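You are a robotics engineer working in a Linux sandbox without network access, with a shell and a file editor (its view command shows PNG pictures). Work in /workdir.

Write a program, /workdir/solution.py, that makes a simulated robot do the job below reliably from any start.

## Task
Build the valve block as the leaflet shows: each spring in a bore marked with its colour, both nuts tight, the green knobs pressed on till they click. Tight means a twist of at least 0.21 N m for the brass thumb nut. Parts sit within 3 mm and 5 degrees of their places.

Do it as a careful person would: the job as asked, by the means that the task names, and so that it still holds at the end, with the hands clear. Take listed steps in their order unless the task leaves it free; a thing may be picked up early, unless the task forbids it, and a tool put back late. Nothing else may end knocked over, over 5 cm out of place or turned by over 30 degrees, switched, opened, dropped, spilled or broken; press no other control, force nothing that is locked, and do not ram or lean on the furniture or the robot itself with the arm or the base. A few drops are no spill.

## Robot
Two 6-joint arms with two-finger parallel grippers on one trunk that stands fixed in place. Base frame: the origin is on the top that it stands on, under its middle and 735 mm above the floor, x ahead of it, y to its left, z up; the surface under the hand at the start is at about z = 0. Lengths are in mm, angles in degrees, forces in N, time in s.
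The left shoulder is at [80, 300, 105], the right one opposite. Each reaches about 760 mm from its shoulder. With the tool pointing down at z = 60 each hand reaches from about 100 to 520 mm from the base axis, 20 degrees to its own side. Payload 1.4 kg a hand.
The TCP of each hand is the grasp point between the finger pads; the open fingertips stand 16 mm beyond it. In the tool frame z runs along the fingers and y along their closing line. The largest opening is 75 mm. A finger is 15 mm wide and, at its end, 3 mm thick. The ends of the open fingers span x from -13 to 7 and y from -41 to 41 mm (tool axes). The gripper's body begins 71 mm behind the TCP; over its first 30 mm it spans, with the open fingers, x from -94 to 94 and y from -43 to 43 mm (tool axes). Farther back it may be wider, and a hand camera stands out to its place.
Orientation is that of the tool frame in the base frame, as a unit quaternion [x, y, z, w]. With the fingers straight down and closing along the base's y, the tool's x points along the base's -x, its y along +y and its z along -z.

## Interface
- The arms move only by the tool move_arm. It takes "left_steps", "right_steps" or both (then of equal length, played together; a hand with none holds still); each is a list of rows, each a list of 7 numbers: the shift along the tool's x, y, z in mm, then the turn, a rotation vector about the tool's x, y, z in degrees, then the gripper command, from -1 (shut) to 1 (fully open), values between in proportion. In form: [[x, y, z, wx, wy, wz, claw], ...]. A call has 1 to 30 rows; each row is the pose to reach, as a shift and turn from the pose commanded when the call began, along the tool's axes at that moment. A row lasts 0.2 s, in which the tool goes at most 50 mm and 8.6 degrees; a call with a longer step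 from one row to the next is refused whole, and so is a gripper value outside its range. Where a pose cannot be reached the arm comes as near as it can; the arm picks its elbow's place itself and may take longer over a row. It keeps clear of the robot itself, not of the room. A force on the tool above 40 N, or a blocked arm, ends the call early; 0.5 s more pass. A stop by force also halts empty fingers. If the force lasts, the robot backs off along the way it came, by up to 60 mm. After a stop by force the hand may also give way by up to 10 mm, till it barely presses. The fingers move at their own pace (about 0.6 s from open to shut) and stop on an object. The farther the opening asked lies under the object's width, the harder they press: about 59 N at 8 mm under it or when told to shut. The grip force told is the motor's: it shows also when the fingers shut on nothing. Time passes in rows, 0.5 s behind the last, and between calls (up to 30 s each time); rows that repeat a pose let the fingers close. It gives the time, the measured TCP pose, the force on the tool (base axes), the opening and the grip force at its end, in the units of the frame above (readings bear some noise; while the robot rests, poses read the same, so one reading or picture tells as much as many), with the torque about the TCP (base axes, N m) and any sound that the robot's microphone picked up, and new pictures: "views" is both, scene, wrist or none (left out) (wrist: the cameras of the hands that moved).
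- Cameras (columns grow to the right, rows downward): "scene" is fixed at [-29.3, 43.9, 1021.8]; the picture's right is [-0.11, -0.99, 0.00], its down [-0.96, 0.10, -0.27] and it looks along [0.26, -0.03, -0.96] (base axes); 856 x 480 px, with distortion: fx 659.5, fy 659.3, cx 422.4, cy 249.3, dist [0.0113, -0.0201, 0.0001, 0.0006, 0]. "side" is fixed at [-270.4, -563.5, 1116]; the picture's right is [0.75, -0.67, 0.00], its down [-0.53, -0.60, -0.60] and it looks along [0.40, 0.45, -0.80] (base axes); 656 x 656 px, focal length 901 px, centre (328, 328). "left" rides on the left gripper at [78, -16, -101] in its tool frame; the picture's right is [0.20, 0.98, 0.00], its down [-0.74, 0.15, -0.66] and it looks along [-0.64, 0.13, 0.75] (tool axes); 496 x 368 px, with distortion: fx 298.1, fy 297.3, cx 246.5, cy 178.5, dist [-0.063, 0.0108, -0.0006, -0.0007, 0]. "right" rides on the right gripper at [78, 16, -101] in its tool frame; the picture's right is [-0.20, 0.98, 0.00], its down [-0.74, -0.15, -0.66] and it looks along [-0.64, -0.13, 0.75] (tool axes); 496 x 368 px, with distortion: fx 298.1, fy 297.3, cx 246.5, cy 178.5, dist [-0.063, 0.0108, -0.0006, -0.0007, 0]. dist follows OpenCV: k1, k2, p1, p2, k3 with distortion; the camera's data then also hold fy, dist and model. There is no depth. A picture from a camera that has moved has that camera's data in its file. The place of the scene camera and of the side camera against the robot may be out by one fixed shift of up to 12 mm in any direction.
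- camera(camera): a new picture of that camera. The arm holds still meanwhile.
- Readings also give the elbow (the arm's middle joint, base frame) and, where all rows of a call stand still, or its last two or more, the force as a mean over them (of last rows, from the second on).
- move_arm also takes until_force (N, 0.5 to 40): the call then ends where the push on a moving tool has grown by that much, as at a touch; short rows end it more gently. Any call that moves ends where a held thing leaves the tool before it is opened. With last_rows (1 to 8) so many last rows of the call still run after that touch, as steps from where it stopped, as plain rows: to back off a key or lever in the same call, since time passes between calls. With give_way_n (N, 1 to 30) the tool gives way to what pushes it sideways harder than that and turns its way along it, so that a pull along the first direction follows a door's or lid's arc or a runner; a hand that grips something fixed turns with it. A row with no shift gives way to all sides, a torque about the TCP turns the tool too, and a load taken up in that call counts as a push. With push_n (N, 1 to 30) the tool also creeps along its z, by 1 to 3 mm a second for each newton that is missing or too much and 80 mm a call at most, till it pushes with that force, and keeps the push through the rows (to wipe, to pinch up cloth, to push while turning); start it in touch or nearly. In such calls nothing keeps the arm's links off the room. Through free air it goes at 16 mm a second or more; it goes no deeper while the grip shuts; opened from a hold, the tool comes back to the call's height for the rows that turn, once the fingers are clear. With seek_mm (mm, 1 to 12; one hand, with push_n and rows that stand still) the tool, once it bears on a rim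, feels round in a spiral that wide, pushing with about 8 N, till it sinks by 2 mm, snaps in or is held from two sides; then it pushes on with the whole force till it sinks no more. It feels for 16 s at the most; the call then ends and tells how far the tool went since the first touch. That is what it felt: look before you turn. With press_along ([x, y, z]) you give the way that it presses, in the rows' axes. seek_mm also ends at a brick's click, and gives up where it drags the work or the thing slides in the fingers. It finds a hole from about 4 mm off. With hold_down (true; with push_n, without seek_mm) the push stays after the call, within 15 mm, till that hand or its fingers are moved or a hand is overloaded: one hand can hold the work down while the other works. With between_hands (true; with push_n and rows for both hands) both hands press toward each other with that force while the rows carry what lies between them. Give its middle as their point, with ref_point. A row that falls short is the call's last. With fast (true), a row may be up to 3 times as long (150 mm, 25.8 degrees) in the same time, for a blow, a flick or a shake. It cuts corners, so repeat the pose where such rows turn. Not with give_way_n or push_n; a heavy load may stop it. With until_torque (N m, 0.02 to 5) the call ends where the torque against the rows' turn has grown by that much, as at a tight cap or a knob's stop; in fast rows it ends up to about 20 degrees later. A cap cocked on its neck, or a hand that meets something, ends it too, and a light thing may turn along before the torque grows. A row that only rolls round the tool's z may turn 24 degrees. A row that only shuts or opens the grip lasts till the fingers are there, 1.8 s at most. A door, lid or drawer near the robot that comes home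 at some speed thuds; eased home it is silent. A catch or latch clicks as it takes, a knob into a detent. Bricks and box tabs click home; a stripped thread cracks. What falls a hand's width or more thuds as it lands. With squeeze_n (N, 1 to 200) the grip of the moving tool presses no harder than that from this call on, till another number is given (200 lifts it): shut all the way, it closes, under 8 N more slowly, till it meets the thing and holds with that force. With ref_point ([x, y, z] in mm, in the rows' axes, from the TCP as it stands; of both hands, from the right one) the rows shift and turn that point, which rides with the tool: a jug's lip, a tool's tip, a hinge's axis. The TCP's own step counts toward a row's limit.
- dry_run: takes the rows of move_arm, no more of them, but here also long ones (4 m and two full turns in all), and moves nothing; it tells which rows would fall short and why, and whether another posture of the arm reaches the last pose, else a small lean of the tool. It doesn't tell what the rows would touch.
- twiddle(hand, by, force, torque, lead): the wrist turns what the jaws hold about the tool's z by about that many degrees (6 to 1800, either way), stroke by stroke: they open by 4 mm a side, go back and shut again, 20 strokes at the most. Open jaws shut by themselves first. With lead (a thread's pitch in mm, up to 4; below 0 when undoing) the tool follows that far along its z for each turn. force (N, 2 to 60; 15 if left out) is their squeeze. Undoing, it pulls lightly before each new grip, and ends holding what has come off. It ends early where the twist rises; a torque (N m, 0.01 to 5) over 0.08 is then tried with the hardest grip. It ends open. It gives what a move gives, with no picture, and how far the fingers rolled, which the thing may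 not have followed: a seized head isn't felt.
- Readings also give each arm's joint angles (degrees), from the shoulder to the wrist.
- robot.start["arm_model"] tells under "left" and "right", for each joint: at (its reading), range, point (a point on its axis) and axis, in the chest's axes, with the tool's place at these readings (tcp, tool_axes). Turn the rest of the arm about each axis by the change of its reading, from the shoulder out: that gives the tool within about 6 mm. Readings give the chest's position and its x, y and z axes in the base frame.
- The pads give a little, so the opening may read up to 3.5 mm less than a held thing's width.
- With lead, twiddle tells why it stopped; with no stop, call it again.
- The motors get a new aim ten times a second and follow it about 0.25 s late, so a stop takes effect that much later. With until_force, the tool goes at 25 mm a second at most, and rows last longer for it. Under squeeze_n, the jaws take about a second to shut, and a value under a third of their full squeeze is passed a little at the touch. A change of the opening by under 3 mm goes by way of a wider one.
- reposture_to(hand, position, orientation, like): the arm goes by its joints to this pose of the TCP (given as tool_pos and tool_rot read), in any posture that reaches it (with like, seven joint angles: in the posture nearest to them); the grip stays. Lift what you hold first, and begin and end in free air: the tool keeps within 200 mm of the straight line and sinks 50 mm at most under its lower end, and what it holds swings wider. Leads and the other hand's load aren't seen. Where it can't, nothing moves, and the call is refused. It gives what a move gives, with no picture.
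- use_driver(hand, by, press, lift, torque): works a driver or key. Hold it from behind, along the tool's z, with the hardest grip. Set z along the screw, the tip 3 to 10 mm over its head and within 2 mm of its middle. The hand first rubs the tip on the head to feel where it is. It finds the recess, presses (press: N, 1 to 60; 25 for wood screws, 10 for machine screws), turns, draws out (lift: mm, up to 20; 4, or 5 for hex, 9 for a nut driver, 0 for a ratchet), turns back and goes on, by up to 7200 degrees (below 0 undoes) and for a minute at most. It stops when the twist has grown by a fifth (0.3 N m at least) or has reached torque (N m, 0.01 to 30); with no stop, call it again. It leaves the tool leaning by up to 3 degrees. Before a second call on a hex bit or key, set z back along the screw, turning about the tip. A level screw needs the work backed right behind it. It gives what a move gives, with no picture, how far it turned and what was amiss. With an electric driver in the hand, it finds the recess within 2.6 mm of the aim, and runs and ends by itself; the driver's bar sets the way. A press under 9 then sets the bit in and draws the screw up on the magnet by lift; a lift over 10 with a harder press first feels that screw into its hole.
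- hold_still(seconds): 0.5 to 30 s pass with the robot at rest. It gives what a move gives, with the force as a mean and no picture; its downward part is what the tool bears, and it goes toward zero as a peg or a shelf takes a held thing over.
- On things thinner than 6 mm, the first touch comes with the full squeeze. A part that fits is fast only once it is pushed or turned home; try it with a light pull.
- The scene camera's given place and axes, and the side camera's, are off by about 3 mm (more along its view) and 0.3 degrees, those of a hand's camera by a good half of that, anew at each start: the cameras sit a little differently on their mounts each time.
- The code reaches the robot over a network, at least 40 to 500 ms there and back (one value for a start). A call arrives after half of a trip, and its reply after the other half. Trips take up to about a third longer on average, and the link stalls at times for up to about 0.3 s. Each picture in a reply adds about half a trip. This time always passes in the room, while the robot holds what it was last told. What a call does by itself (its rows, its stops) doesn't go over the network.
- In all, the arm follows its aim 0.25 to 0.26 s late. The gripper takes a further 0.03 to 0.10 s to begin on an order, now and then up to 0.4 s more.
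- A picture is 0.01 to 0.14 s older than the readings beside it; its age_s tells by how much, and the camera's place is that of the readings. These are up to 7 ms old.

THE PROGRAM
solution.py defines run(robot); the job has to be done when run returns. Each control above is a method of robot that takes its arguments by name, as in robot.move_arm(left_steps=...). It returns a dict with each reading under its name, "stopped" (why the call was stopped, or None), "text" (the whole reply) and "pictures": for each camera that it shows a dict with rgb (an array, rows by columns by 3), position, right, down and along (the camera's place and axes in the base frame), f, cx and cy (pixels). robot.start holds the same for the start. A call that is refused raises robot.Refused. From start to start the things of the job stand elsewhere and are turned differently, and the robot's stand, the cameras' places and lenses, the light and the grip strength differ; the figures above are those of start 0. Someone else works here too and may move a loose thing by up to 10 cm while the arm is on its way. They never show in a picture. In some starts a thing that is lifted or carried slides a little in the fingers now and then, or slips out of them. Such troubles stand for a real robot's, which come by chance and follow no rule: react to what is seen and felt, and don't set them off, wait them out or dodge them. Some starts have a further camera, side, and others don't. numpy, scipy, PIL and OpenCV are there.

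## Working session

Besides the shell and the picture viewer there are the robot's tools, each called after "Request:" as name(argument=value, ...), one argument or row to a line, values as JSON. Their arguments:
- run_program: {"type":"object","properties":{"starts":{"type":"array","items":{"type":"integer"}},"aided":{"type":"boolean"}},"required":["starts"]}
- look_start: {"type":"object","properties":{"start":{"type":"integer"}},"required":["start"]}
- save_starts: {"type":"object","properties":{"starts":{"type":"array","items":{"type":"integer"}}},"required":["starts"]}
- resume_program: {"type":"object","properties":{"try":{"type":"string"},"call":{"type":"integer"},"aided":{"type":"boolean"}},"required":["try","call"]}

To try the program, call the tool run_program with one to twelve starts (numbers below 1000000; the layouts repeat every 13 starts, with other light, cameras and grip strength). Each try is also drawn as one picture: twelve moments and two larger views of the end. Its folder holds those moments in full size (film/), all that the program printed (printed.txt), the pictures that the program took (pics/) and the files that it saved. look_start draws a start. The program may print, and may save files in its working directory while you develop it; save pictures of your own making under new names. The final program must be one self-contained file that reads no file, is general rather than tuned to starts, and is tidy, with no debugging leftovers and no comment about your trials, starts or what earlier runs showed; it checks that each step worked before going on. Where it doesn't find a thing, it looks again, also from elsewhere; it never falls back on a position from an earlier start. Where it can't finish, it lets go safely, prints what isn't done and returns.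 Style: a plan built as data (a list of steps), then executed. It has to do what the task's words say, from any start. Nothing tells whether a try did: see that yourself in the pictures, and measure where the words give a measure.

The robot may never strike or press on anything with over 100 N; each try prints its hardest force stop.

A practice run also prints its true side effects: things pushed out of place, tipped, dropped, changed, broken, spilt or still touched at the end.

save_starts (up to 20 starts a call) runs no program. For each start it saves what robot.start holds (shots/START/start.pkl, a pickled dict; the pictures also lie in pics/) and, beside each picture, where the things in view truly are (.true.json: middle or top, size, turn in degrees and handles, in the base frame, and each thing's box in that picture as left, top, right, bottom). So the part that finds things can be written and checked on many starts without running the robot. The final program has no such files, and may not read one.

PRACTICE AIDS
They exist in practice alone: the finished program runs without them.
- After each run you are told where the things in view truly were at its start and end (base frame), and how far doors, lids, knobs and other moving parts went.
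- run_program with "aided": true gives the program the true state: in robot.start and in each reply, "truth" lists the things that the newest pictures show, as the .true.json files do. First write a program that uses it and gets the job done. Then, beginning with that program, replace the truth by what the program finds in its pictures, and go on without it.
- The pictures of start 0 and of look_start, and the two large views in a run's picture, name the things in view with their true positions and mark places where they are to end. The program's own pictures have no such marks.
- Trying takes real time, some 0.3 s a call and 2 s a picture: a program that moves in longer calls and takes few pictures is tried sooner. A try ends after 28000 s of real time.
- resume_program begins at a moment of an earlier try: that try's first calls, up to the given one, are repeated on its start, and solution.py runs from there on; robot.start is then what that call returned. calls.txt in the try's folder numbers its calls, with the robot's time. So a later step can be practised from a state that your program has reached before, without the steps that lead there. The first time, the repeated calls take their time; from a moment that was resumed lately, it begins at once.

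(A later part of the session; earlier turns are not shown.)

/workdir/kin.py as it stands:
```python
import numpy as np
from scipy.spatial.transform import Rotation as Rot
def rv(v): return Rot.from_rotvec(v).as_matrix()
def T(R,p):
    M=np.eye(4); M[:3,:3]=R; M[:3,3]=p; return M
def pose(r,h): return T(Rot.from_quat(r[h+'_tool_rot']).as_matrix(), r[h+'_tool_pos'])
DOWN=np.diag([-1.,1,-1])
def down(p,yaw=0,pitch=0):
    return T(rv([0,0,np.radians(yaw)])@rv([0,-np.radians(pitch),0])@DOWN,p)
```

View /workdir/v/m0.png

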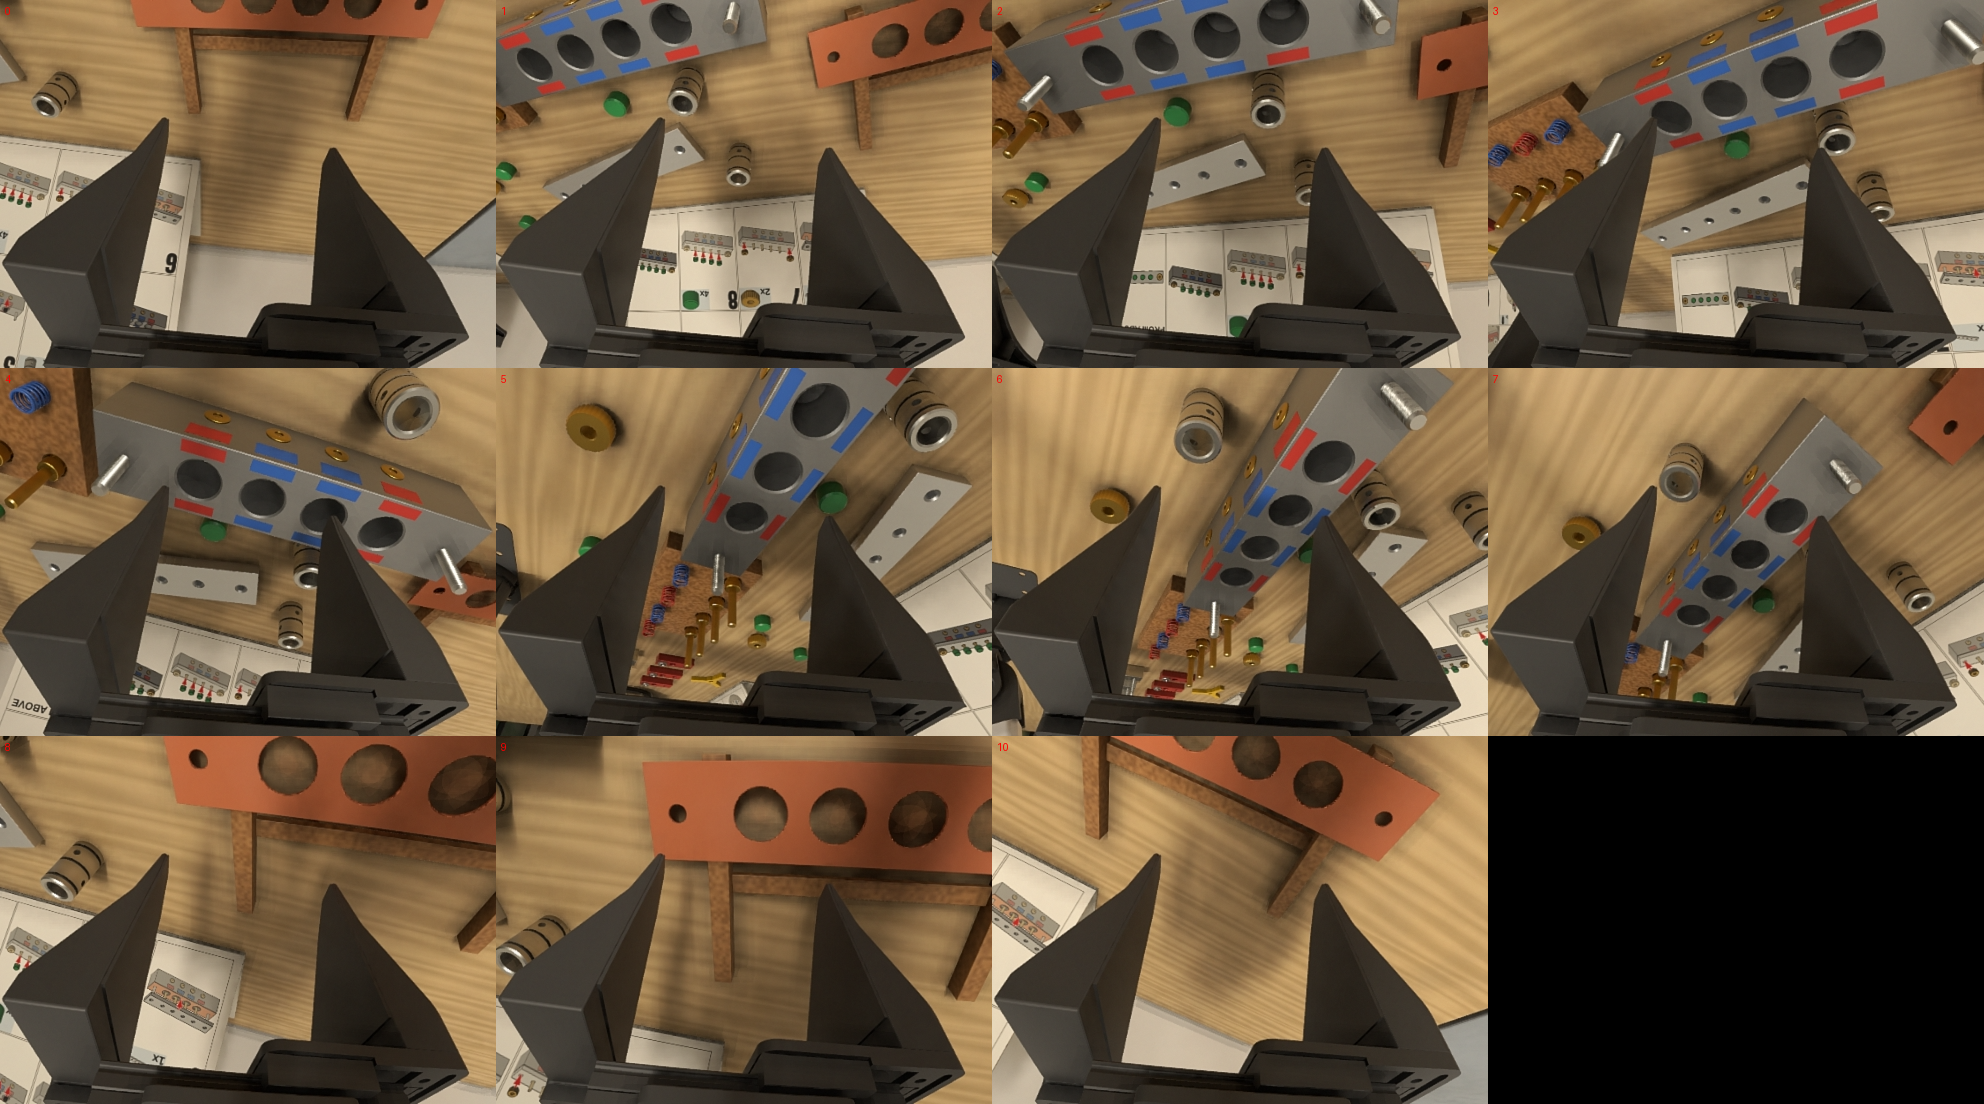

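View /workdir/v/m1.png

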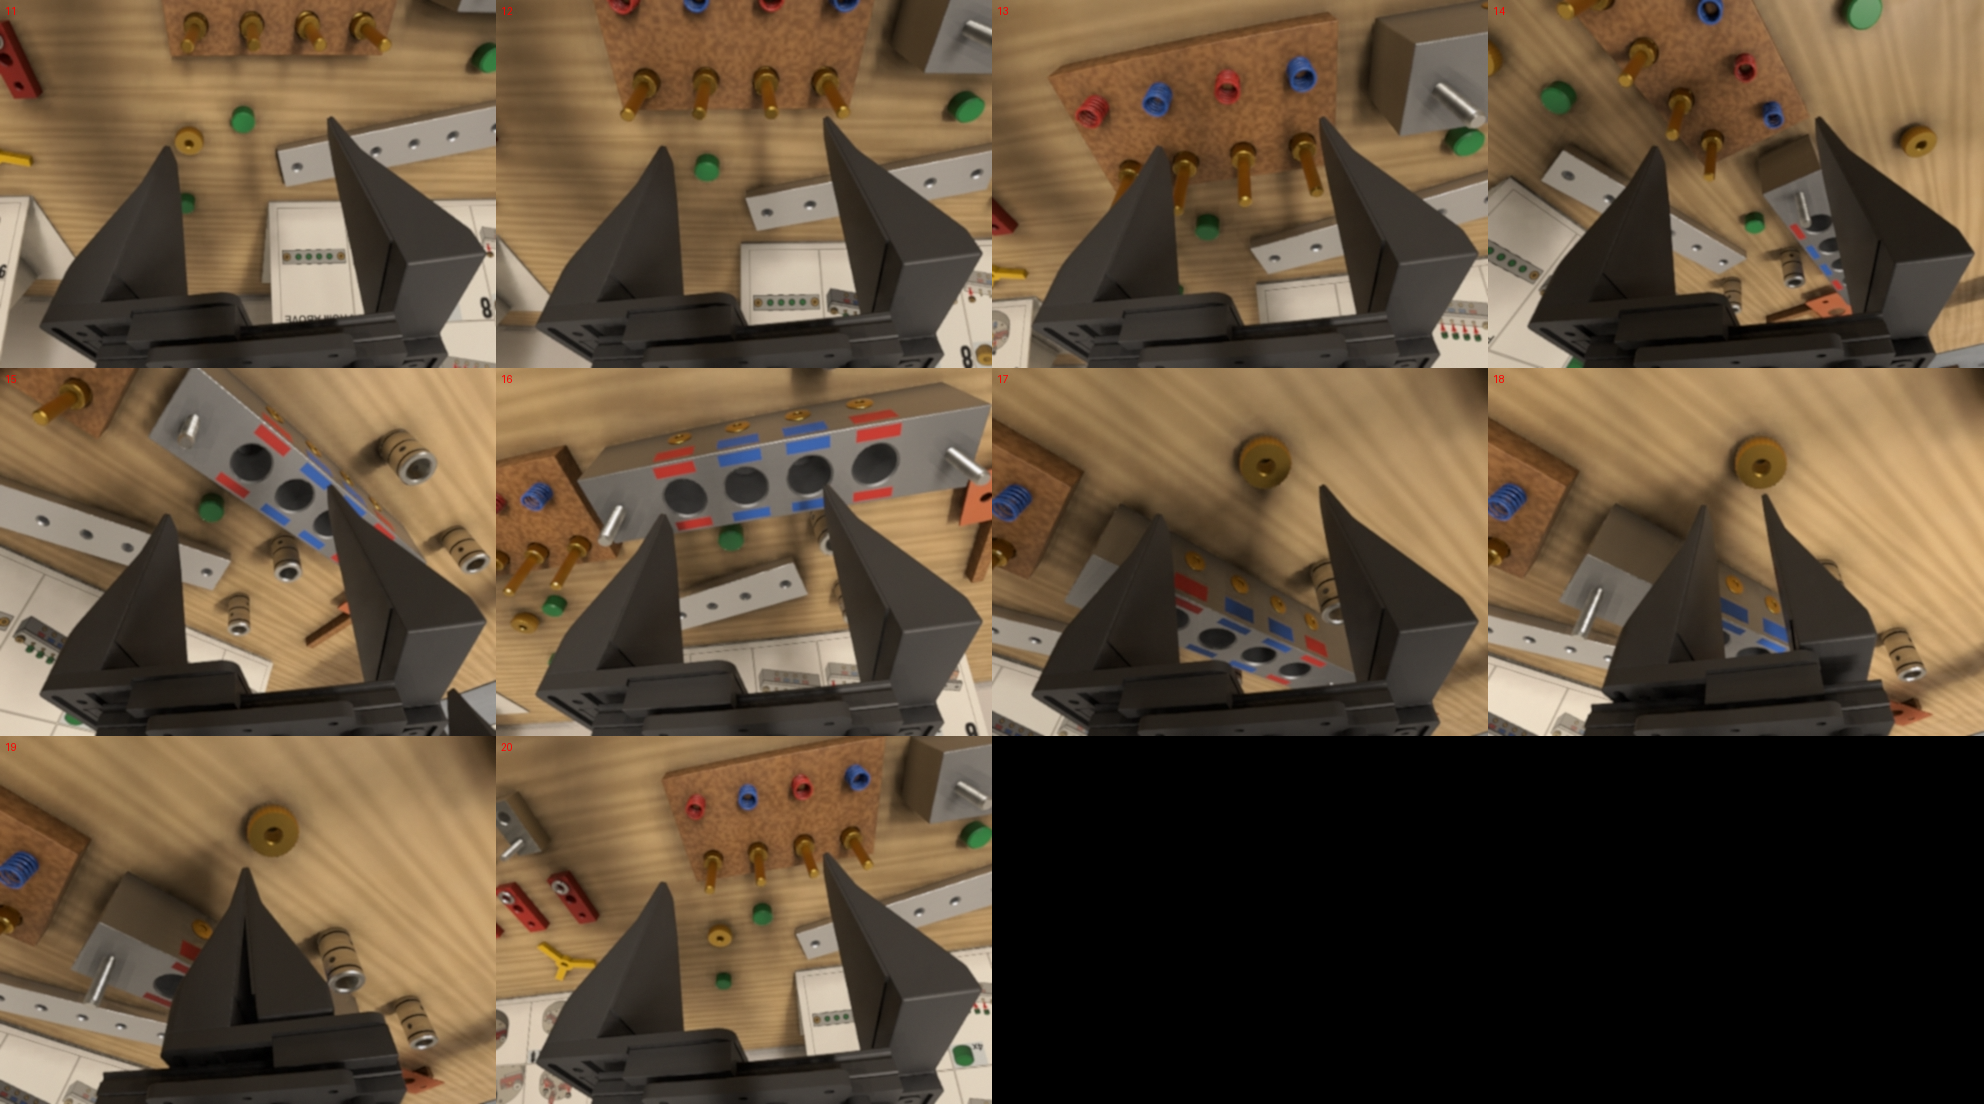

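```bash
cd /workdir; cat > t1.py <<'E'
import pickle, numpy as np
from kin import *
np.set_printoptions(precision=2,suppress=True,linewidth=160)
for s in range(13):
    S=pickle.load(open(f'shots/{s}/start.pkl','rb'))
    print(s,[ (S[h+'_tool_pos'],S[h+'_joint angles']) for h in ('left',)], S['right_tool_pos'], S['arm_model']['left']['point'][0],S['arm_model']['right']['point'][0], S['chest position'], S['pictures']['left']['f'],S['pictures']['left']['rgb'].shape,S['pictures']['scene']['f'],S['pictures']['scene']['rgb'].shape)
S=pickle.load(open('shots/2/start.pkl','rb'))
L=pickle.load(open('runs/002_start2/log.pkl','rb'))
def fk(m,q):
    M=np.eye(4)
    for j in range(7):
        a=np.array(m['axis'][j]); p=np.array(m['point'][j])
        if not a.any(): continue
        R=rv(a/np.linalg.norm(a)*np.radians(q[j]-m['at'][j])); M=M@T(R,p-R@p)
    return M@T(np.array(m['tool_axes']).T,m['tcp'])
for h,G,r in L:
    m=S['arm_model'][h]; F=fk(m,r[h+'_joint angles']); F[2,3]+=105; P=pose(r,h)
    c=r['pictures'][h]; C=T(np.array([c['right'],c['down'],c['along']]).T,c['position']); X=np.linalg.inv(P)@C
    print(h,r[h+'_joint angles'],F[:3,3]-P[:3,3],Rot.from_matrix(F[:3,:3].T@P[:3,:3]).as_rotvec(degrees=True),X[:3,3],Rot.from_matrix(X[:3,:3]).as_rotvec(degrees=True))
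for h in ('left','right'):
    m=S['arm_model'][h]
    # zero the model
    q=np.array([0,0,0,90,90,90,0.])
    M=np.eye(4)
    for j in range(7):
        a=np.array(m['axis'][j]); p=np.array(m['point'][j])
        if not a.any(): continue
        print(j,M[:3,:3]@a,M[:3,:3]@p+M[:3,3])
        R=rv(a/np.linalg.norm(a)*np.radians(q[j]-m['at'][j])); M=M@T(R,p-R@p)
    print(fk(m,q))
E
python3 t1.py
```

```text
0 [([397.0, 295.3, 124.3], [0.5, 24.9, 0.0, 74.4, 81.1, 89.5, 0.5])] [396.6, -295.6, 124.0] [60.0, 300.0, -40.9] [60.0, -300.0, -40.9] [0.0, 0.0, 104.8] 298.1 (368, 496, 3) 659.5 (480, 856, 3)
1 [([396.8, 295.3, 128.9], [0.5, 25.0, 0.0, 73.2, 82.3, 89.6, 0.6])] [397.2, -295.1, 124.1] [60.0, 300.0, -40.9] [60.0, -300.0, -40.9] [0.2, -0.0, 104.9] 298.1 (368, 496, 3) 601.5 (480, 856, 3)
2 [([398.4, 295.6, 127.9], [0.5, 24.6, 0.0, 73.8, 81.3, 89.6, 0.5])] [396.6, -295.9, 124.2] [60.0, 300.0, -40.9] [60.0, -300.0, -40.9] [0.1, -0.0, 105.0] 298.1 (368, 496, 3) 659.5 (480, 856, 3)
3 [([396.6, 295.6, 121.0], [0.5, 24.8, 0.0, 75.3, 80.4, 89.6, 0.5])] [396.2, -295.9, 124.2] [60.0, 300.0, -40.9] [60.0, -300.0, -40.9] [-0.0, -0.0, 105.1] 298.1 (368, 496, 3) 494.4 (480, 856, 3)
4 [([397.0, 295.5, 128.2], [0.5, 25.0, 0.0, 73.3, 82.1, 89.5, 0.6])] [396.3, -295.6, 128.9] [60.0, 300.0, -40.9] [60.0, -300.0, -40.9] [0.1, 0.0, 105.2] 298.1 (368, 496, 3) 547.2 (480, 856, 3)
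5 [([397.2, 295.5, 127.6], [0.5, 24.8, 0.0, 73.8, 81.6, 89.5, 0.5])] [160.3, -540.3, 124.5] [60.0, 300.0, -40.9] [60.0, -300.0, -40.9] [0.0, 0.1, 104.8] 298.1 (368, 496, 3) 594.6 (480, 856, 3)
6 [([397.1, 295.4, 127.1], [0.5, 24.9, 0.0, 73.7, 81.8, 89.6, 0.5])] [397.8, -294.9, 124.3] [60.0, 300.0, -40.9] [60.0, -300.0, -40.9] [-0.1, 0.0, 105.0] 298.1 (368, 496, 3) 629.7 (480, 856, 3)
7 [([397.2, 295.4, 117.6], [0.5, 24.8, 0.0, 76.1, 79.5, 89.6, 0.5])] [398.4, -295.3, 123.4] [60.0, 300.0, -40.9] [60.0, -300.0, -40.9] [0.1, 0.2, 105.0] 298.1 (368, 496, 3) 506.0 (480, 856, 3)
8 [([396.1, 296.0, 121.1], [0.4, 24.8, 0.0, 75.3, 80.5, 89.6, 0.6])] [397.0, -296.0, 124.0] [60.0, 300.0, -40.9] [60.0, -300.0, -40.9] [-0.1, 0.0, 105.1] 298.1 (368, 496, 3) 659.5 (480, 856, 3)
9 [([396.8, 295.6, 127.2], [0.5, 25.0, 0.0, 73.6, 81.9, 89.6, 0.6])] [397.2, -296.4, 124.0] [60.0, 300.0, -40.9] [60.0, -300.0, -40.9] [0.1, -0.0, 105.1] 298.1 (368, 496, 3) 659.5 (480, 856, 3)
10 [([397.6, 295.8, 125.3], [0.5, 24.9, 0.0, 74.1, 81.2, 89.7, 0.5])] [397.1, -295.6, 124.3] [60.0, 300.0, -40.9] [60.0, -300.0, -40.9] [-0.2, 0.0, 105.0] 298.1 (368, 496, 3) 659.5 (480, 856, 3)
11 [([395.9, 295.7, 120.9], [0.5, 24.8, 0.0, 75.4, 80.5, 89.7, 0.5])] [396.8, -295.5, 123.9] [60.0, 300.0, -40.9] [60.0, -300.0, -40.9] [-0.1, 0.1, 104.9] 298.1 (368, 496, 3) 643.3 (480, 856, 3)
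12 [([398.5, 295.5, 131.6], [0.5, 24.8, 0.0, 72.8, 82.2, 89.6, 0.5])] [392.9, -295.3, 127.8] [60.0, 300.0, -40.9] [60.0, -300.0, -40.9] [-0.2, -0.0, 105.1] 298.1 (368, 496, 3) 659.5 (480, 856, 3)
left [9.9, 11.9, 0.0, 81.5, 86.4, 89.5, -0.2] [ 0.23  0.01 -0.09] [-0.07 -0.07 -0.01] [  77.95  -17.27 -101.04] [-34.24 -28.09  74.66]
left [35.7, 16.0, 0.0, 78.3, 86.3, 89.8, 5.4] [-0.07  0.49  0.19] [0.03 0.04 0.08] [  77.94  -17.27 -101.05] [-34.41 -28.09  74.55]
left [44.1, 26.1, 0.0, 71.2, 83.4, 89.6, 14.0] [-0.41  0.22 -0.35] [-0.04 -0.12  0.03] [  77.68  -17.31 -101.05] [-34.31 -28.04  74.62]
left [51.4, 27.0, 0.0, 73.6, 79.0, 89.7, 12.0] [ 0.06 -0.15 -0.14] [-0.13 -0.01  0.  ] [  77.43  -17.17 -101.38] [-34.3  -28.12  74.68]
left [51.0, 26.6, 0.0, 78.1, 76.1, 89.8, 50.3] [-0.16  0.18 -0.08] [ 0.03 -0.09 -0.01] [  78.21  -17.02 -101.26] [-34.25 -28.01  74.71]
left [58.5, 29.2, 0.0, 73.2, 77.5, 89.9, -20.9] [ 0.21 -0.05 -0.09] [0.03 0.05 0.05] [  76.9   -17.24 -100.97] [-34.48 -28.02  74.67]
left [56.7, 15.7, 0.0, 92.7, 72.0, 89.9, -23.2] [-0.11 -0.11  0.16] [-0.12  0.01 -0.04] [  76.67  -16.6  -101.11] [-34.33 -28.11  74.73]
left [54.5, 23.0, 0.0, 82.7, 87.4, 92.2, -15.0] [-0.19  0.15 -0.52] [-0.01 -0.12 -0.01] [  76.86  -17.2  -101.05] [-34.35 -28.04  74.73]
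left [11.5, 14.2, 0.0, 102.0, 59.0, 79.8, 2.3] [-0.13 -0.26  0.23] [-0.03 -0.04 -0.06] [  78.14  -17.22 -101.16] [-34.28 -28.02  74.7 ]
left [11.6, 36.7, 0.0, 76.3, 86.8, 79.4, -1.3] [ 0.3   0.33 -0.27] [-0.05 -0.08  0.06] [  77.79  -17.06 -100.82] [-34.28 -27.99  74.69]
left [-7.1, 9.5, 0.0, 101.6, 67.8, 79.0, 3.7] [ 0.06  0.1  -0.31] [ 0.05  0.04 -0.04] [  78.58  -17.03 -100.98] [-34.37 -28.02  74.64]
right [10.5, 9.1, 0.0, 89.4, 81.6, 89.9, 0.4] [-0.21 -0.07 -0.07] [-0.02 -0.11 -0.  ] [  77.8    16.09 -101.28] [-29.44 -36.28  96.81]
right [16.9, 6.1, 0.0, 101.7, 72.9, 89.8, 6.7] [-0.08  0.03 -0.24] [ 0.05 -0.03 -0.02] [  77.57   16.2  -101.36] [-29.49 -36.32  96.88]
right [21.9, 0.0, 0.0, 114.9, 65.7, 89.8, 21.6] [-0.1  -0.07  0.02] [-0.04 -0.06 -0.05] [  77.82   15.96 -101.43] [-29.43 -36.36  96.88]
right [33.0, -2.8, 0.0, 109.4, 74.1, 89.9, -36.7] [-0.28 -0.44  0.04] [ 0.01 -0.   -0.1 ] [  77.83   16.24 -101.39] [-29.38 -36.29  96.85]
right [49.8, 17.5, 0.0, 85.3, 76.7, 89.8, -0.3] [-0.19 -0.33 -0.02] [0.03 0.05 0.04] [  78.     16.21 -101.08] [-29.5 -36.3  96.8]
right [50.0, 20.3, 0.0, 85.4, 73.8, 89.9, 49.8] [0.09 0.12 0.13] [-0.01  0.02 -0.03] [  77.43   16.42 -101.48] [-29.41 -36.34  96.88]
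right [61.9, 8.0, 0.0, 111.3, 61.3, 89.9, 12.6] [-0.06 -0.43 -0.31] [-0.07  0.01 -0.14] [  78.13   16.25 -100.96] [-29.41 -36.36  96.86]
right [62.0, 8.0, 0.0, 111.3, 61.3, 89.9, 12.5] [-0.1  -0.39 -0.31] [-0.07  0.01 -0.05] [  78.18   16.32 -101.16] [-29.43 -36.34  96.77]
right [62.0, 8.0, 0.0, 111.3, 61.3, 89.9, 12.4] [-0.04 -0.44 -0.31] [-0.07  0.01  0.05] [  78.26   16.26 -101.16] [-29.44 -36.33  96.74]
right [12.2, -7.4, 0.0, 106.1, 81.3, 90.1, 12.4] [-0.19  0.11  0.28] [0.01 0.02 0.14] [  77.8    16.03 -101.53] [-29.56 -36.31  96.71]
0 [ 0.  0. -1.] [ 60.  300.  -40.9]
1 [0. 1. 0.] [ 80.   299.96  -0.  ]
3 [ 0.  1. -0.] [ 79.97 299.98 264.01]
4 [ 0.  1. -0.] [325.02 299.94 324.07]
5 [ 1. -0. -0.] [364.47 299.96 249.98]
6 [0. 0. 1.] [325.   300.01 214.77]
[[ -1.     0.    -0.   280.99]
 [  0.     1.    -0.   300.03]
 [  0.    -0.    -1.    83.77]
 [  0.     0.     0.     1.  ]]
0 [0. 0. 1.] [  60.  -300.   -40.9]
1 [0. 1. 0.] [  80.   -299.96    0.  ]
3 [0. 1. 0.] [  80.   -299.97  264.08]
4 [ 0.  1. -0.] [ 324.99 -299.99  324.07]
5 [-1.  0. -0.] [ 364.42 -299.99  250.06]
6 [ 0. -0. -1.] [ 324.94 -299.97  214.76]
[[  -1.      0.      0.    280.97]
 [   0.      1.     -0.   -299.99]
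 [  -0.     -0.     -1.     83.75]
 [   0.      0.      0.      1.  ]]
```

```bash
cd /workdir; python3 -c "
import pickle
L=pickle.load(open('runs/002_start2/log.pkl','rb'))
from PIL import Image, ImageDraw
ims=[r['pictures'][h]['rgb'] for h,G,r in L]
W=Image.new('RGB',(496*3,230*3+240*3))
W.paste(Image.fromarray(ims[4][:230]).resize((496*3,690),Image.BICUBIC),(0,0))
W.paste(Image.fromarray(ims[6][:240]).resize((496*3,720),Image.BICUBIC),(0,690))
W.save('v/a.png')
"
```

```text
(no output)
```

View /workdir/v/a.png

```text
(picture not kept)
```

```bash
cd /workdir
cat > t2.py <<'E'
import pickle, numpy as np, cv2
from kin import *
from scipy.optimize import least_squares
np.set_printoptions(precision=2,suppress=True,linewidth=160)
L=pickle.load(open('runs/002_start2/log.pkl','rb'))
h,G,r=L[4]; c=r['pictures'][h]
K=np.array([[c['f'],0,c['cx']],[0,c['fy'],c['cy']],[0,0,1]]); D=np.array(c['dist'])
def model(p):
    pitch,hw,yi,yo,H,sx,sh=p
    P=[(-116,-25,0),(116,-25,0),(116,25,0)]
    U=[(283,125),(1474,488),(1308,638)]
    near=[[(545,213),(678,253),(673,284),(541,245)],[(757,274),(886,313),(876,343),(749,305)],[(960,336),(1082,373),(1066,402),(947,365)],[(1150,395),(1266,431),(1246,458),(1135,423)]]
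    for k,u in enumerate(near):
        x=(k-1.5)*pitch; P+=[(x-hw,-yo,0),(x+hw,-yo,0),(x+hw,-yi,0),(x-hw,-yi,0)]; U+=u
    for k,u in enumerate([[(525,391),(640,421),(637,444),(523,414)],[(707,442),(818,471),(812,494),(701,466)]]):
        x=(k-1.5)*pitch; P+=[(x-hw,yi,0),(x+hw,yi,0),(x+hw,yo,0),(x-hw,yo,0)]; U+=u
    P+=[(1.5*pitch+hw,yi,0),(1.5*pitch+hw,yo,0),(-116,-25,-H),(116,-25,-H),(-sx,0,0),(-sx,0,sh),(sx,0,0),(sx,0,sh)]
    U+=[(1151,565),(1138,585),(398,42),(1381,352),(370,272),(297,362),(1325,552),(1382,665)]
    P=np.array(P,float); P[:,0]*=-1
    return P,(np.array(U)+.5)/3-.5
p0=[40,12,17,24,46,100,30]
P,U=model(p0); ok,rr,tt=cv2.solvePnP(P,U,K,D,flags=cv2.SOLVEPNP_SQPNP)
def res(x):
    P,U=model(x[6:]); return (cv2.projectPoints(P,x[:3],x[3:6],K,D)[0][:,0]-U).ravel()
s=least_squares(res,np.r_[rr.ravel(),tt.ravel(),p0]); print(s.x,np.abs(s.fun).max(),s.fun.std())
CB=T(rv(s.x[:3]),s.x[3:6]); C=T(np.array([c['right'],c['down'],c['along']]).T,c['position']); print(C@CB)
# rectified
xs,ys=np.meshgrid(np.arange(-125,125,1/6),np.arange(-35,35,1/6))
uv=cv2.projectPoints(np.c_[xs.ravel(),ys.ravel(),0*xs.ravel()],s.x[:3],s.x[3:6],K,D)[0][:,0].reshape(*xs.shape,2).astype(np.float32)
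im=cv2.remap(c['rgb'],uv[...,0],uv[...,1],cv2.INTER_CUBIC)
for x in range(-120,121,10): cv2.line(im,((x+125)*6,0),((x+125)*6,20),(255,255,0),1)
for k in range(4): cv2.circle(im,(int((125+(k-1.5)*s.x[6])*6),35*6),13*6,(0,255,0),1)
cv2.imwrite('v/a.png',im[...,::-1])
E
python3 t2.py
```

```text
[  0.44  -2.86  -1.18  27.4  -22.83 175.82  38.41  12.12  16.39  22.76  49.3  101.34  29.83] 1.4721582603609988 0.4271545237755708
[[ -0.07   0.99   0.08 271.59]
 [ -0.99  -0.06  -0.11  28.88]
 [ -0.11  -0.09   0.99  50.96]
 [  0.     0.     0.     1.  ]]
```

View /workdir/v/a.png

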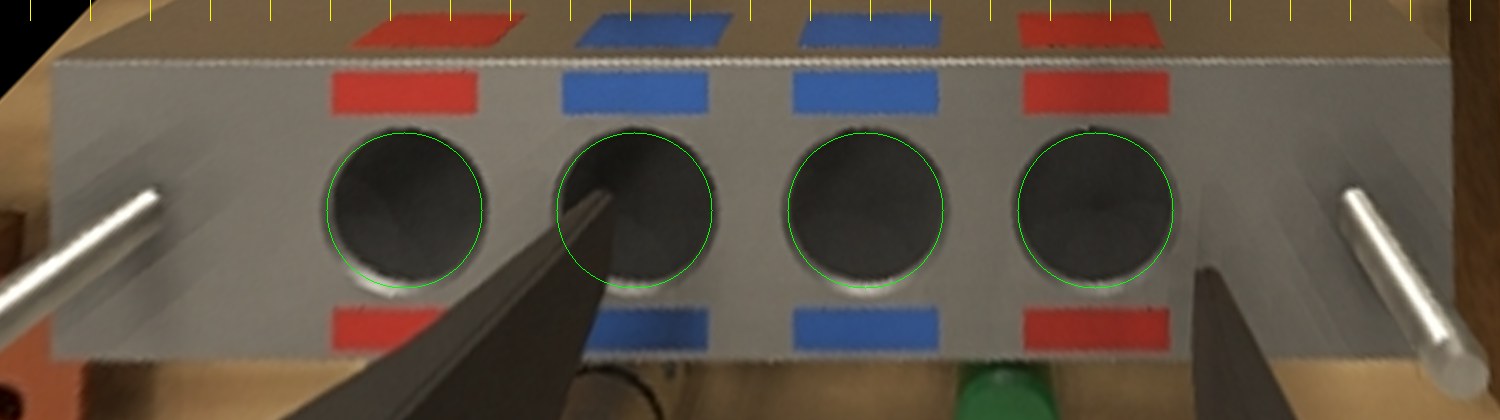

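```bash
cd /workdir; mkdir -p src exp; cat > src/a_geom.py <<'E'
import math
import time

import cv2
import numpy as np
from scipy.optimize import least_squares
from scipy.spatial.transform import Rotation

HANDS = ("left", "right")
UP = np.array([0.0, 0.0, 1.0])
DOWN = np.diag([-1.0, 1.0, -1.0])


# ---------------------------------------------------------------- geometry

def rot(vec):
    return cv2.Rodrigues(np.asarray(vec, float))[0]


def rot_vec(R):
    return Rotation.from_matrix(R).as_rotvec()


def rot_x(a):
    c, s = math.cos(a), math.sin(a)
    return np.array([[1, 0, 0], [0, c, -s], [0, s, c]])


def rot_y(a):
    c, s = math.cos(a), math.sin(a)
    return np.array([[c, 0, s], [0, 1, 0], [-s, 0, c]])


def rot_z(a):
    c, s = math.cos(a), math.sin(a)
    return np.array([[c, -s, 0], [s, c, 0], [0, 0, 1]])


def frame(R=np.eye(3), p=(0, 0, 0)):
    F = np.eye(4)
    F[:3, :3], F[:3, 3] = R, p
    return F


def shift(x=0.0, y=0.0, z=0.0):
    return frame(p=(x, y, z))


def inv(F):
    return frame(F[:3, :3].T, -F[:3, :3].T @ F[:3, 3])


def apply(F, points):
    return np.asarray(points, float) @ F[:3, :3].T + F[:3, 3]


def unit(v):
    return v / np.maximum(np.linalg.norm(v, axis=-1, keepdims=True), 1e-12)


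def norm(v):
    return float(np.linalg.norm(v))


def wrap(a):
    return (a + math.pi) % (2 * math.pi) - math.pi


def nudge(F, x):
    """F moved by x[:3] and turned by x[3:] about its own origin, both in the outer axes."""
    return frame(rot(x[3:6]) @ F[:3, :3], F[:3, 3] + x[:3])


def gap(A, B):
    """The nudge that takes A to B."""
    return np.r_[B[:3, 3] - A[:3, 3], rot_vec(B[:3, :3] @ A[:3, :3].T)]


def yaw_of(F):
    return math.atan2(F[1, 0], F[0, 0])


def tilt_of(F):
    return math.acos(min(1.0, abs(F[2, 2])))


def tool_down(p, yaw, pitch=0.0):
    """The tool at p, its camera looking toward yaw, its fingers leaning that way by pitch."""
    return frame(rot_z(yaw) @ rot_y(-pitch) @ DOWN, p)


# ---------------------------------------------------------------- kinematics

SIDE = {"left": 1.0, "right": -1.0}
UPPER_ARM, FOREARM, WRIST_DROP = 264.0, (245.0, 60.0), 74.0
WRIST_IN_TOOL = np.array([-44.0, 0.0, -166.25])
JOINT_LOW = np.radians([-148, -88, -88, -88, -88, -118])
JOINT_HIGH = np.radians([148, 118, 85, 88, 88, 118])


def arm_base(hand):
    return np.array([60.0, 300.0 * SIDE[hand], 105.0])


def read_joints(hand, angles):
    a, s = angles, SIDE[hand]
    return np.radians([-s * a[0], a[1], a[3] - 90, a[4] - 90, s * (a[5] - 90), s * a[6]]) + [0, 0, 0, math.pi / 2, 0, 0]


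def chain(hand, q):
    """The tool's pose, and a point on each joint's axis with that axis."""
    R0 = rot_z(q[0])
    R1, R2, R3 = R0 @ rot_y(q[1]), R0 @ rot_y(q[1] + q[2]), R0 @ rot_y(q[1] + q[2] + q[3] - math.pi / 2)
    R4 = R3 @ rot_x(q[4])
    R5 = R4 @ rot_z(q[5]) @ DOWN
    p0 = arm_base(hand)
    p1 = p0 + 20.0 * R0[:, 0]
    p2 = p1 + UPPER_ARM * R1[:, 2]
    p3 = p2 + FOREARM[0] * R2[:, 0] + FOREARM[1] * R2[:, 2]
    p4 = p3 - WRIST_DROP * R3[:, 2]
    side = R0[:, 1]
    return (frame(R5, p4 - R5 @ WRIST_IN_TOOL), np.array([p0, p1, p2, p3, p4, p4]),
            np.array([UP, side, side, side, R3[:, 0], R4[:, 2]]))


def forward(hand, q):
    return chain(hand, q)[0]


def jacobian(hand, q):
    F, points, axes = chain(hand, q)
    return np.hstack([np.cross(axes, F[:3, 3] - points), axes]).T


def inverse(hand, F):
    """Joint angles for a tool pose, elbow up, or None where the arm is too short."""
    w = apply(F, WRIST_IN_TOOL) - arm_base(hand)
    q0 = math.atan2(w[1], w[0])
    M = rot_z(-q0) @ F[:3, :3] @ DOWN
    q4 = math.asin(max(-1.0, min(1.0, -M[1, 2])))
    pitch, q5 = math.atan2(M[0, 2], M[2, 2]), math.atan2(M[1, 0], M[1, 1])
    r = math.hypot(w[0], w[1]) - 20.0 + WRIST_DROP * math.sin(pitch)
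    z = w[2] + WRIST_DROP * math.cos(pitch)
    fore, d = math.hypot(*FOREARM), math.hypot(r, z)
    c = (d * d - UPPER_ARM ** 2 - fore ** 2) / (2 * UPPER_ARM * fore)
    if abs(c) > 0.995:
        return None
    bend = math.acos(c)
    q1 = math.atan2(r, z) - math.atan2(fore * math.sin(bend), UPPER_ARM + fore * c)
    q2 = bend - math.atan2(*FOREARM)
    return np.array([q0, q1, q2, pitch - q1 - q2 + math.pi / 2, q4, q5])


def joint_margin(q):
    return -1.0 if q is None else float(min((q - JOINT_LOW).min(), (JOINT_HIGH - q).min()))


def read_pose(reply, hand):
    return frame(Rotation.from_quat(reply[hand + "_tool_rot"]).as_matrix(), reply[hand + "_tool_pos"])
E
cat > build.py <<'E'
import sys,glob
# usage: build.py main.py [last-letter]  -> solution.py
mods=sorted(glob.glob('src/*.py'))
main=sys.argv[1:]
txt=''.join(open(m).read().rstrip('\n')+'\n\n\n' for m in mods+main)
open('solution.py','w').write(txt.rstrip('\n')+'\n')
open('lib.py','w').write(''.join(open(m).read().rstrip('\n')+'\n\n\n' for m in mods))
E
cat > exp/e1.py <<'E'
import pickle
LOG=[]
def run(robot):
    rng=np.random.default_rng(1)
    cmd={h:read_pose(robot.start,h) for h in HANDS}
    B=np.array([268,10.,48])
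    def go(h,G,claw=1,views='wrist',hold=1,tag=''):
        D=inv(cmd[h])@G
        w=np.degrees(rot_vec(D[:3,:3])); d=D[:3,3]
        n=int(max(norm(d)/30,norm(w)/7))+1
        rows=[[*(d*k/n),*(w*k/n),claw] for k in range(1,n+1)]
        rows+=[rows[-1]]*hold
        r=robot.move_arm(**{h+'_steps':[[float(x) for x in q] for q in rows]},views=views)
        cmd[h]=G
        LOG.append((h,G,r,tag))
        if 'reach' in r['text'] or r['stopped']: print(r['text']); cmd[h]=read_pose(r,h)
        return r
    for h in HANDS:
        s=SIDE[h]
        home=cmd[h].copy()
        go(h,tool_down([300,s*200,150],-s*.3),tag='via')
        n=0
        while n<60:
            yaw=-s*rng.uniform(-.5,1.6)
            p=B+[rng.uniform(-20,20),rng.uniform(-50,50),0]+rot_z(yaw)@[rng.uniform(-10,25),0,0]+[0,0,rng.uniform(60,110)]
            G=tool_down(p,yaw,rng.uniform(-.15,.3))@frame(rot_x(rng.uniform(-.25,.25)))
            if joint_margin(inverse(h,G))<.08: continue
            if norm(rot_vec(G[:3,:3].T@cmd[h][:3,:3]))>1.0: continue
            go(h,G,tag='big'); n+=1
        G=tool_down(B+[5,s*20,60],-s*.3)
        go(h,G,tag='big')
        q0=inverse(h,G)
        for j in range(6):
            for d in [.3,.6,.9,1.2,1.5,2,1.5,1,.5,0,-.5,-1,-1.5,-2,-1,0]:
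                q=q0.copy(); q[j]+=np.radians(d)
                go(h,forward(h,q),tag=f'j{j}',hold=0)
        go(h,tool_down([300,s*200,150],-s*.3),tag='via')
        go(h,tool_down([300,s*350,150],s*.2),tag='via')
    pickle.dump(LOG,open('log.pkl','wb'))
E
python3 build.py exp/e1.py; python3 -c "
from lib import *
import pickle
np.set_printoptions(precision=2,suppress=True,linewidth=160)
L=pickle.load(open('runs/002_start2/log.pkl','rb'))
for h,G,r in L[::2]:
    q=read_joints(h,r[h+'_joint angles']); P=read_pose(r,h)
    print(np.degrees(q),gap(forward(h,q),P)*[1,1,1,57,57,57],np.degrees(inverse(h,P)-q))
"
```

```text
[-9.9 11.9 -8.5 86.4 -0.5 -0.2] [-0.22  0.02  0.11  0.05 -0.08  0.  ] [-0.04 -0.11  0.1  -0.05  0.06  0.04]
[-44.1  26.1 -18.8  83.4  -0.4  14. ] [ 0.42 -0.21  0.37 -0.02 -0.12 -0.03] [-0.01  0.02 -0.14  0.02  0.07 -0.02]
[-51.   26.6 -11.9  76.1  -0.2  50.3] [ 0.16 -0.17  0.09 -0.03 -0.09  0.01] [-0.02 -0.03  0.01 -0.06  0.05  0.03]
[-56.7  15.7   2.7  72.   -0.1 -23.2] [ 0.15  0.1  -0.16  0.03 -0.11  0.04] [-0.02 -0.03  0.08 -0.08  0.11  0.06]
[-11.5  14.2  12.   59.  -10.2   2.3] [ 0.15  0.28 -0.24  0.02 -0.02  0.07] [ 0.05  0.    0.05 -0.07  0.03  0.02]
[  7.1   9.5  11.6  67.8 -11.    3.7] [-0.05 -0.07  0.3  -0.06  0.04  0.02] [ 0.02  0.02 -0.08  0.1  -0.05  0.  ]
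[16.9  6.1 11.7 72.9  0.2 -6.7] [ 0.05 -0.03  0.24 -0.05 -0.04  0.01] [ 0.03 -0.02 -0.04  0.03 -0.06 -0.01]
[33.  -2.8 19.4 74.1  0.1 36.7] [ 0.24  0.44 -0.04 -0.   -0.01  0.1 ] [ 0.07  0.08 -0.07 -0.02 -0.01  0.03]
[ 50.   20.3  -4.6  73.8   0.1 -49.8] [-0.1  -0.14 -0.14  0.01  0.02  0.03] [-0.01 -0.03  0.08 -0.04  0.02  0.04]
[ 62.    8.   21.3  61.3   0.1 -12.5] [0.08 0.37 0.31 0.03 0.05 0.04] [-0.01  0.06 -0.14  0.08  0.06  0.05]
[ 12.2  -7.4  16.1  81.3  -0.1 -12.4] [ 0.14 -0.11 -0.29 -0.02  0.02 -0.14] [-0.05  0.04  0.04 -0.05 -0.01 -0.09]
```

Request:
run_program(
  starts=[2],
)

```text
start 2: the program ran to its end; ended at 500 s after 320 calls; force stops 0; side effects: none; picture: runs/003_start2/film.png
truly, at the start (base frame, mm): valve liner middle [194.0, 35.0, 22.0], turned 84.0 degrees; valve spring middle [248.0, -204.0, 29.0], turned -91.0 degrees; valve spool middle [301.0, -165.0, 37.0], turned -91.0 degrees; valve liner middle [209.0, 164.0, 22.0], turned 97.0 degrees; valve spring middle [249.0, -164.0, 29.0], turned -91.0 degrees; valve spool middle [300.0, -205.0, 37.0], turned -91.0 degrees; valve liner middle [322.0, 37.0, 22.0], turned -25.0 degrees; valve spring middle [248.0, -244.0, 29.0], turned -91.0 degrees; valve spool middle [300.0, -245.0, 37.0], turned -91.0 degrees; valve liner middle [420.0, 58.0, 22.0], turned 78.0 degrees; valve spring middle [247.0, -284.0, 29.0], turned -91.0 degrees; valve spool middle [299.0, -285.0, 37.0], turned -91.0 degrees; fibre gasket middle [315.0, 262.0, 15.0], turned -85.0 degrees; valve cover middle [418.0, -101.0, 6.0], turned -77.0 degrees; spool knob middle [329.0, -44.0, 8.0], turned -169.0 degrees; spool knob middle [496.0, -324.0, 8.0], turned 12.0 degrees
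truly, at the end (base frame, mm): valve liner middle [194.0, 35.0, 22.0], turned 84.0 degrees; valve spring middle [248.0, -204.0, 29.0], turned -91.0 degrees; valve spool middle [301.0, -165.0, 37.0], turned -91.0 degrees; valve liner middle [209.0, 164.0, 22.0], turned 97.0 degrees; valve spring middle [249.0, -164.0, 29.0], turned -91.0 degrees; valve spool middle [300.0, -205.0, 37.0], turned -91.0 degrees; valve liner middle [322.0, 37.0, 22.0], turned -25.0 degrees; valve spring middle [248.0, -244.0, 29.0], turned -91.0 degrees; valve spool middle [300.0, -245.0, 37.0], turned -91.0 degrees; valve liner middle [420.0, 58.0, 22.0], turned 78.0 degrees; valve spring middle [247.0, -284.0, 29.0], turned -91.0 degrees; valve spool middle [299.0, -285.0, 37.0], turned -91.0 degrees; fibre gasket middle [315.0, 262.0, 15.0], turned -85.0 degrees; valve cover middle [418.0, -101.0, 6.0], turned -77.0 degrees; spool knob middle [329.0, -44.0, 8.0], turned -169.0 degrees; spool knob middle [496.0, -324.0, 8.0], turned 12.0 degrees
```

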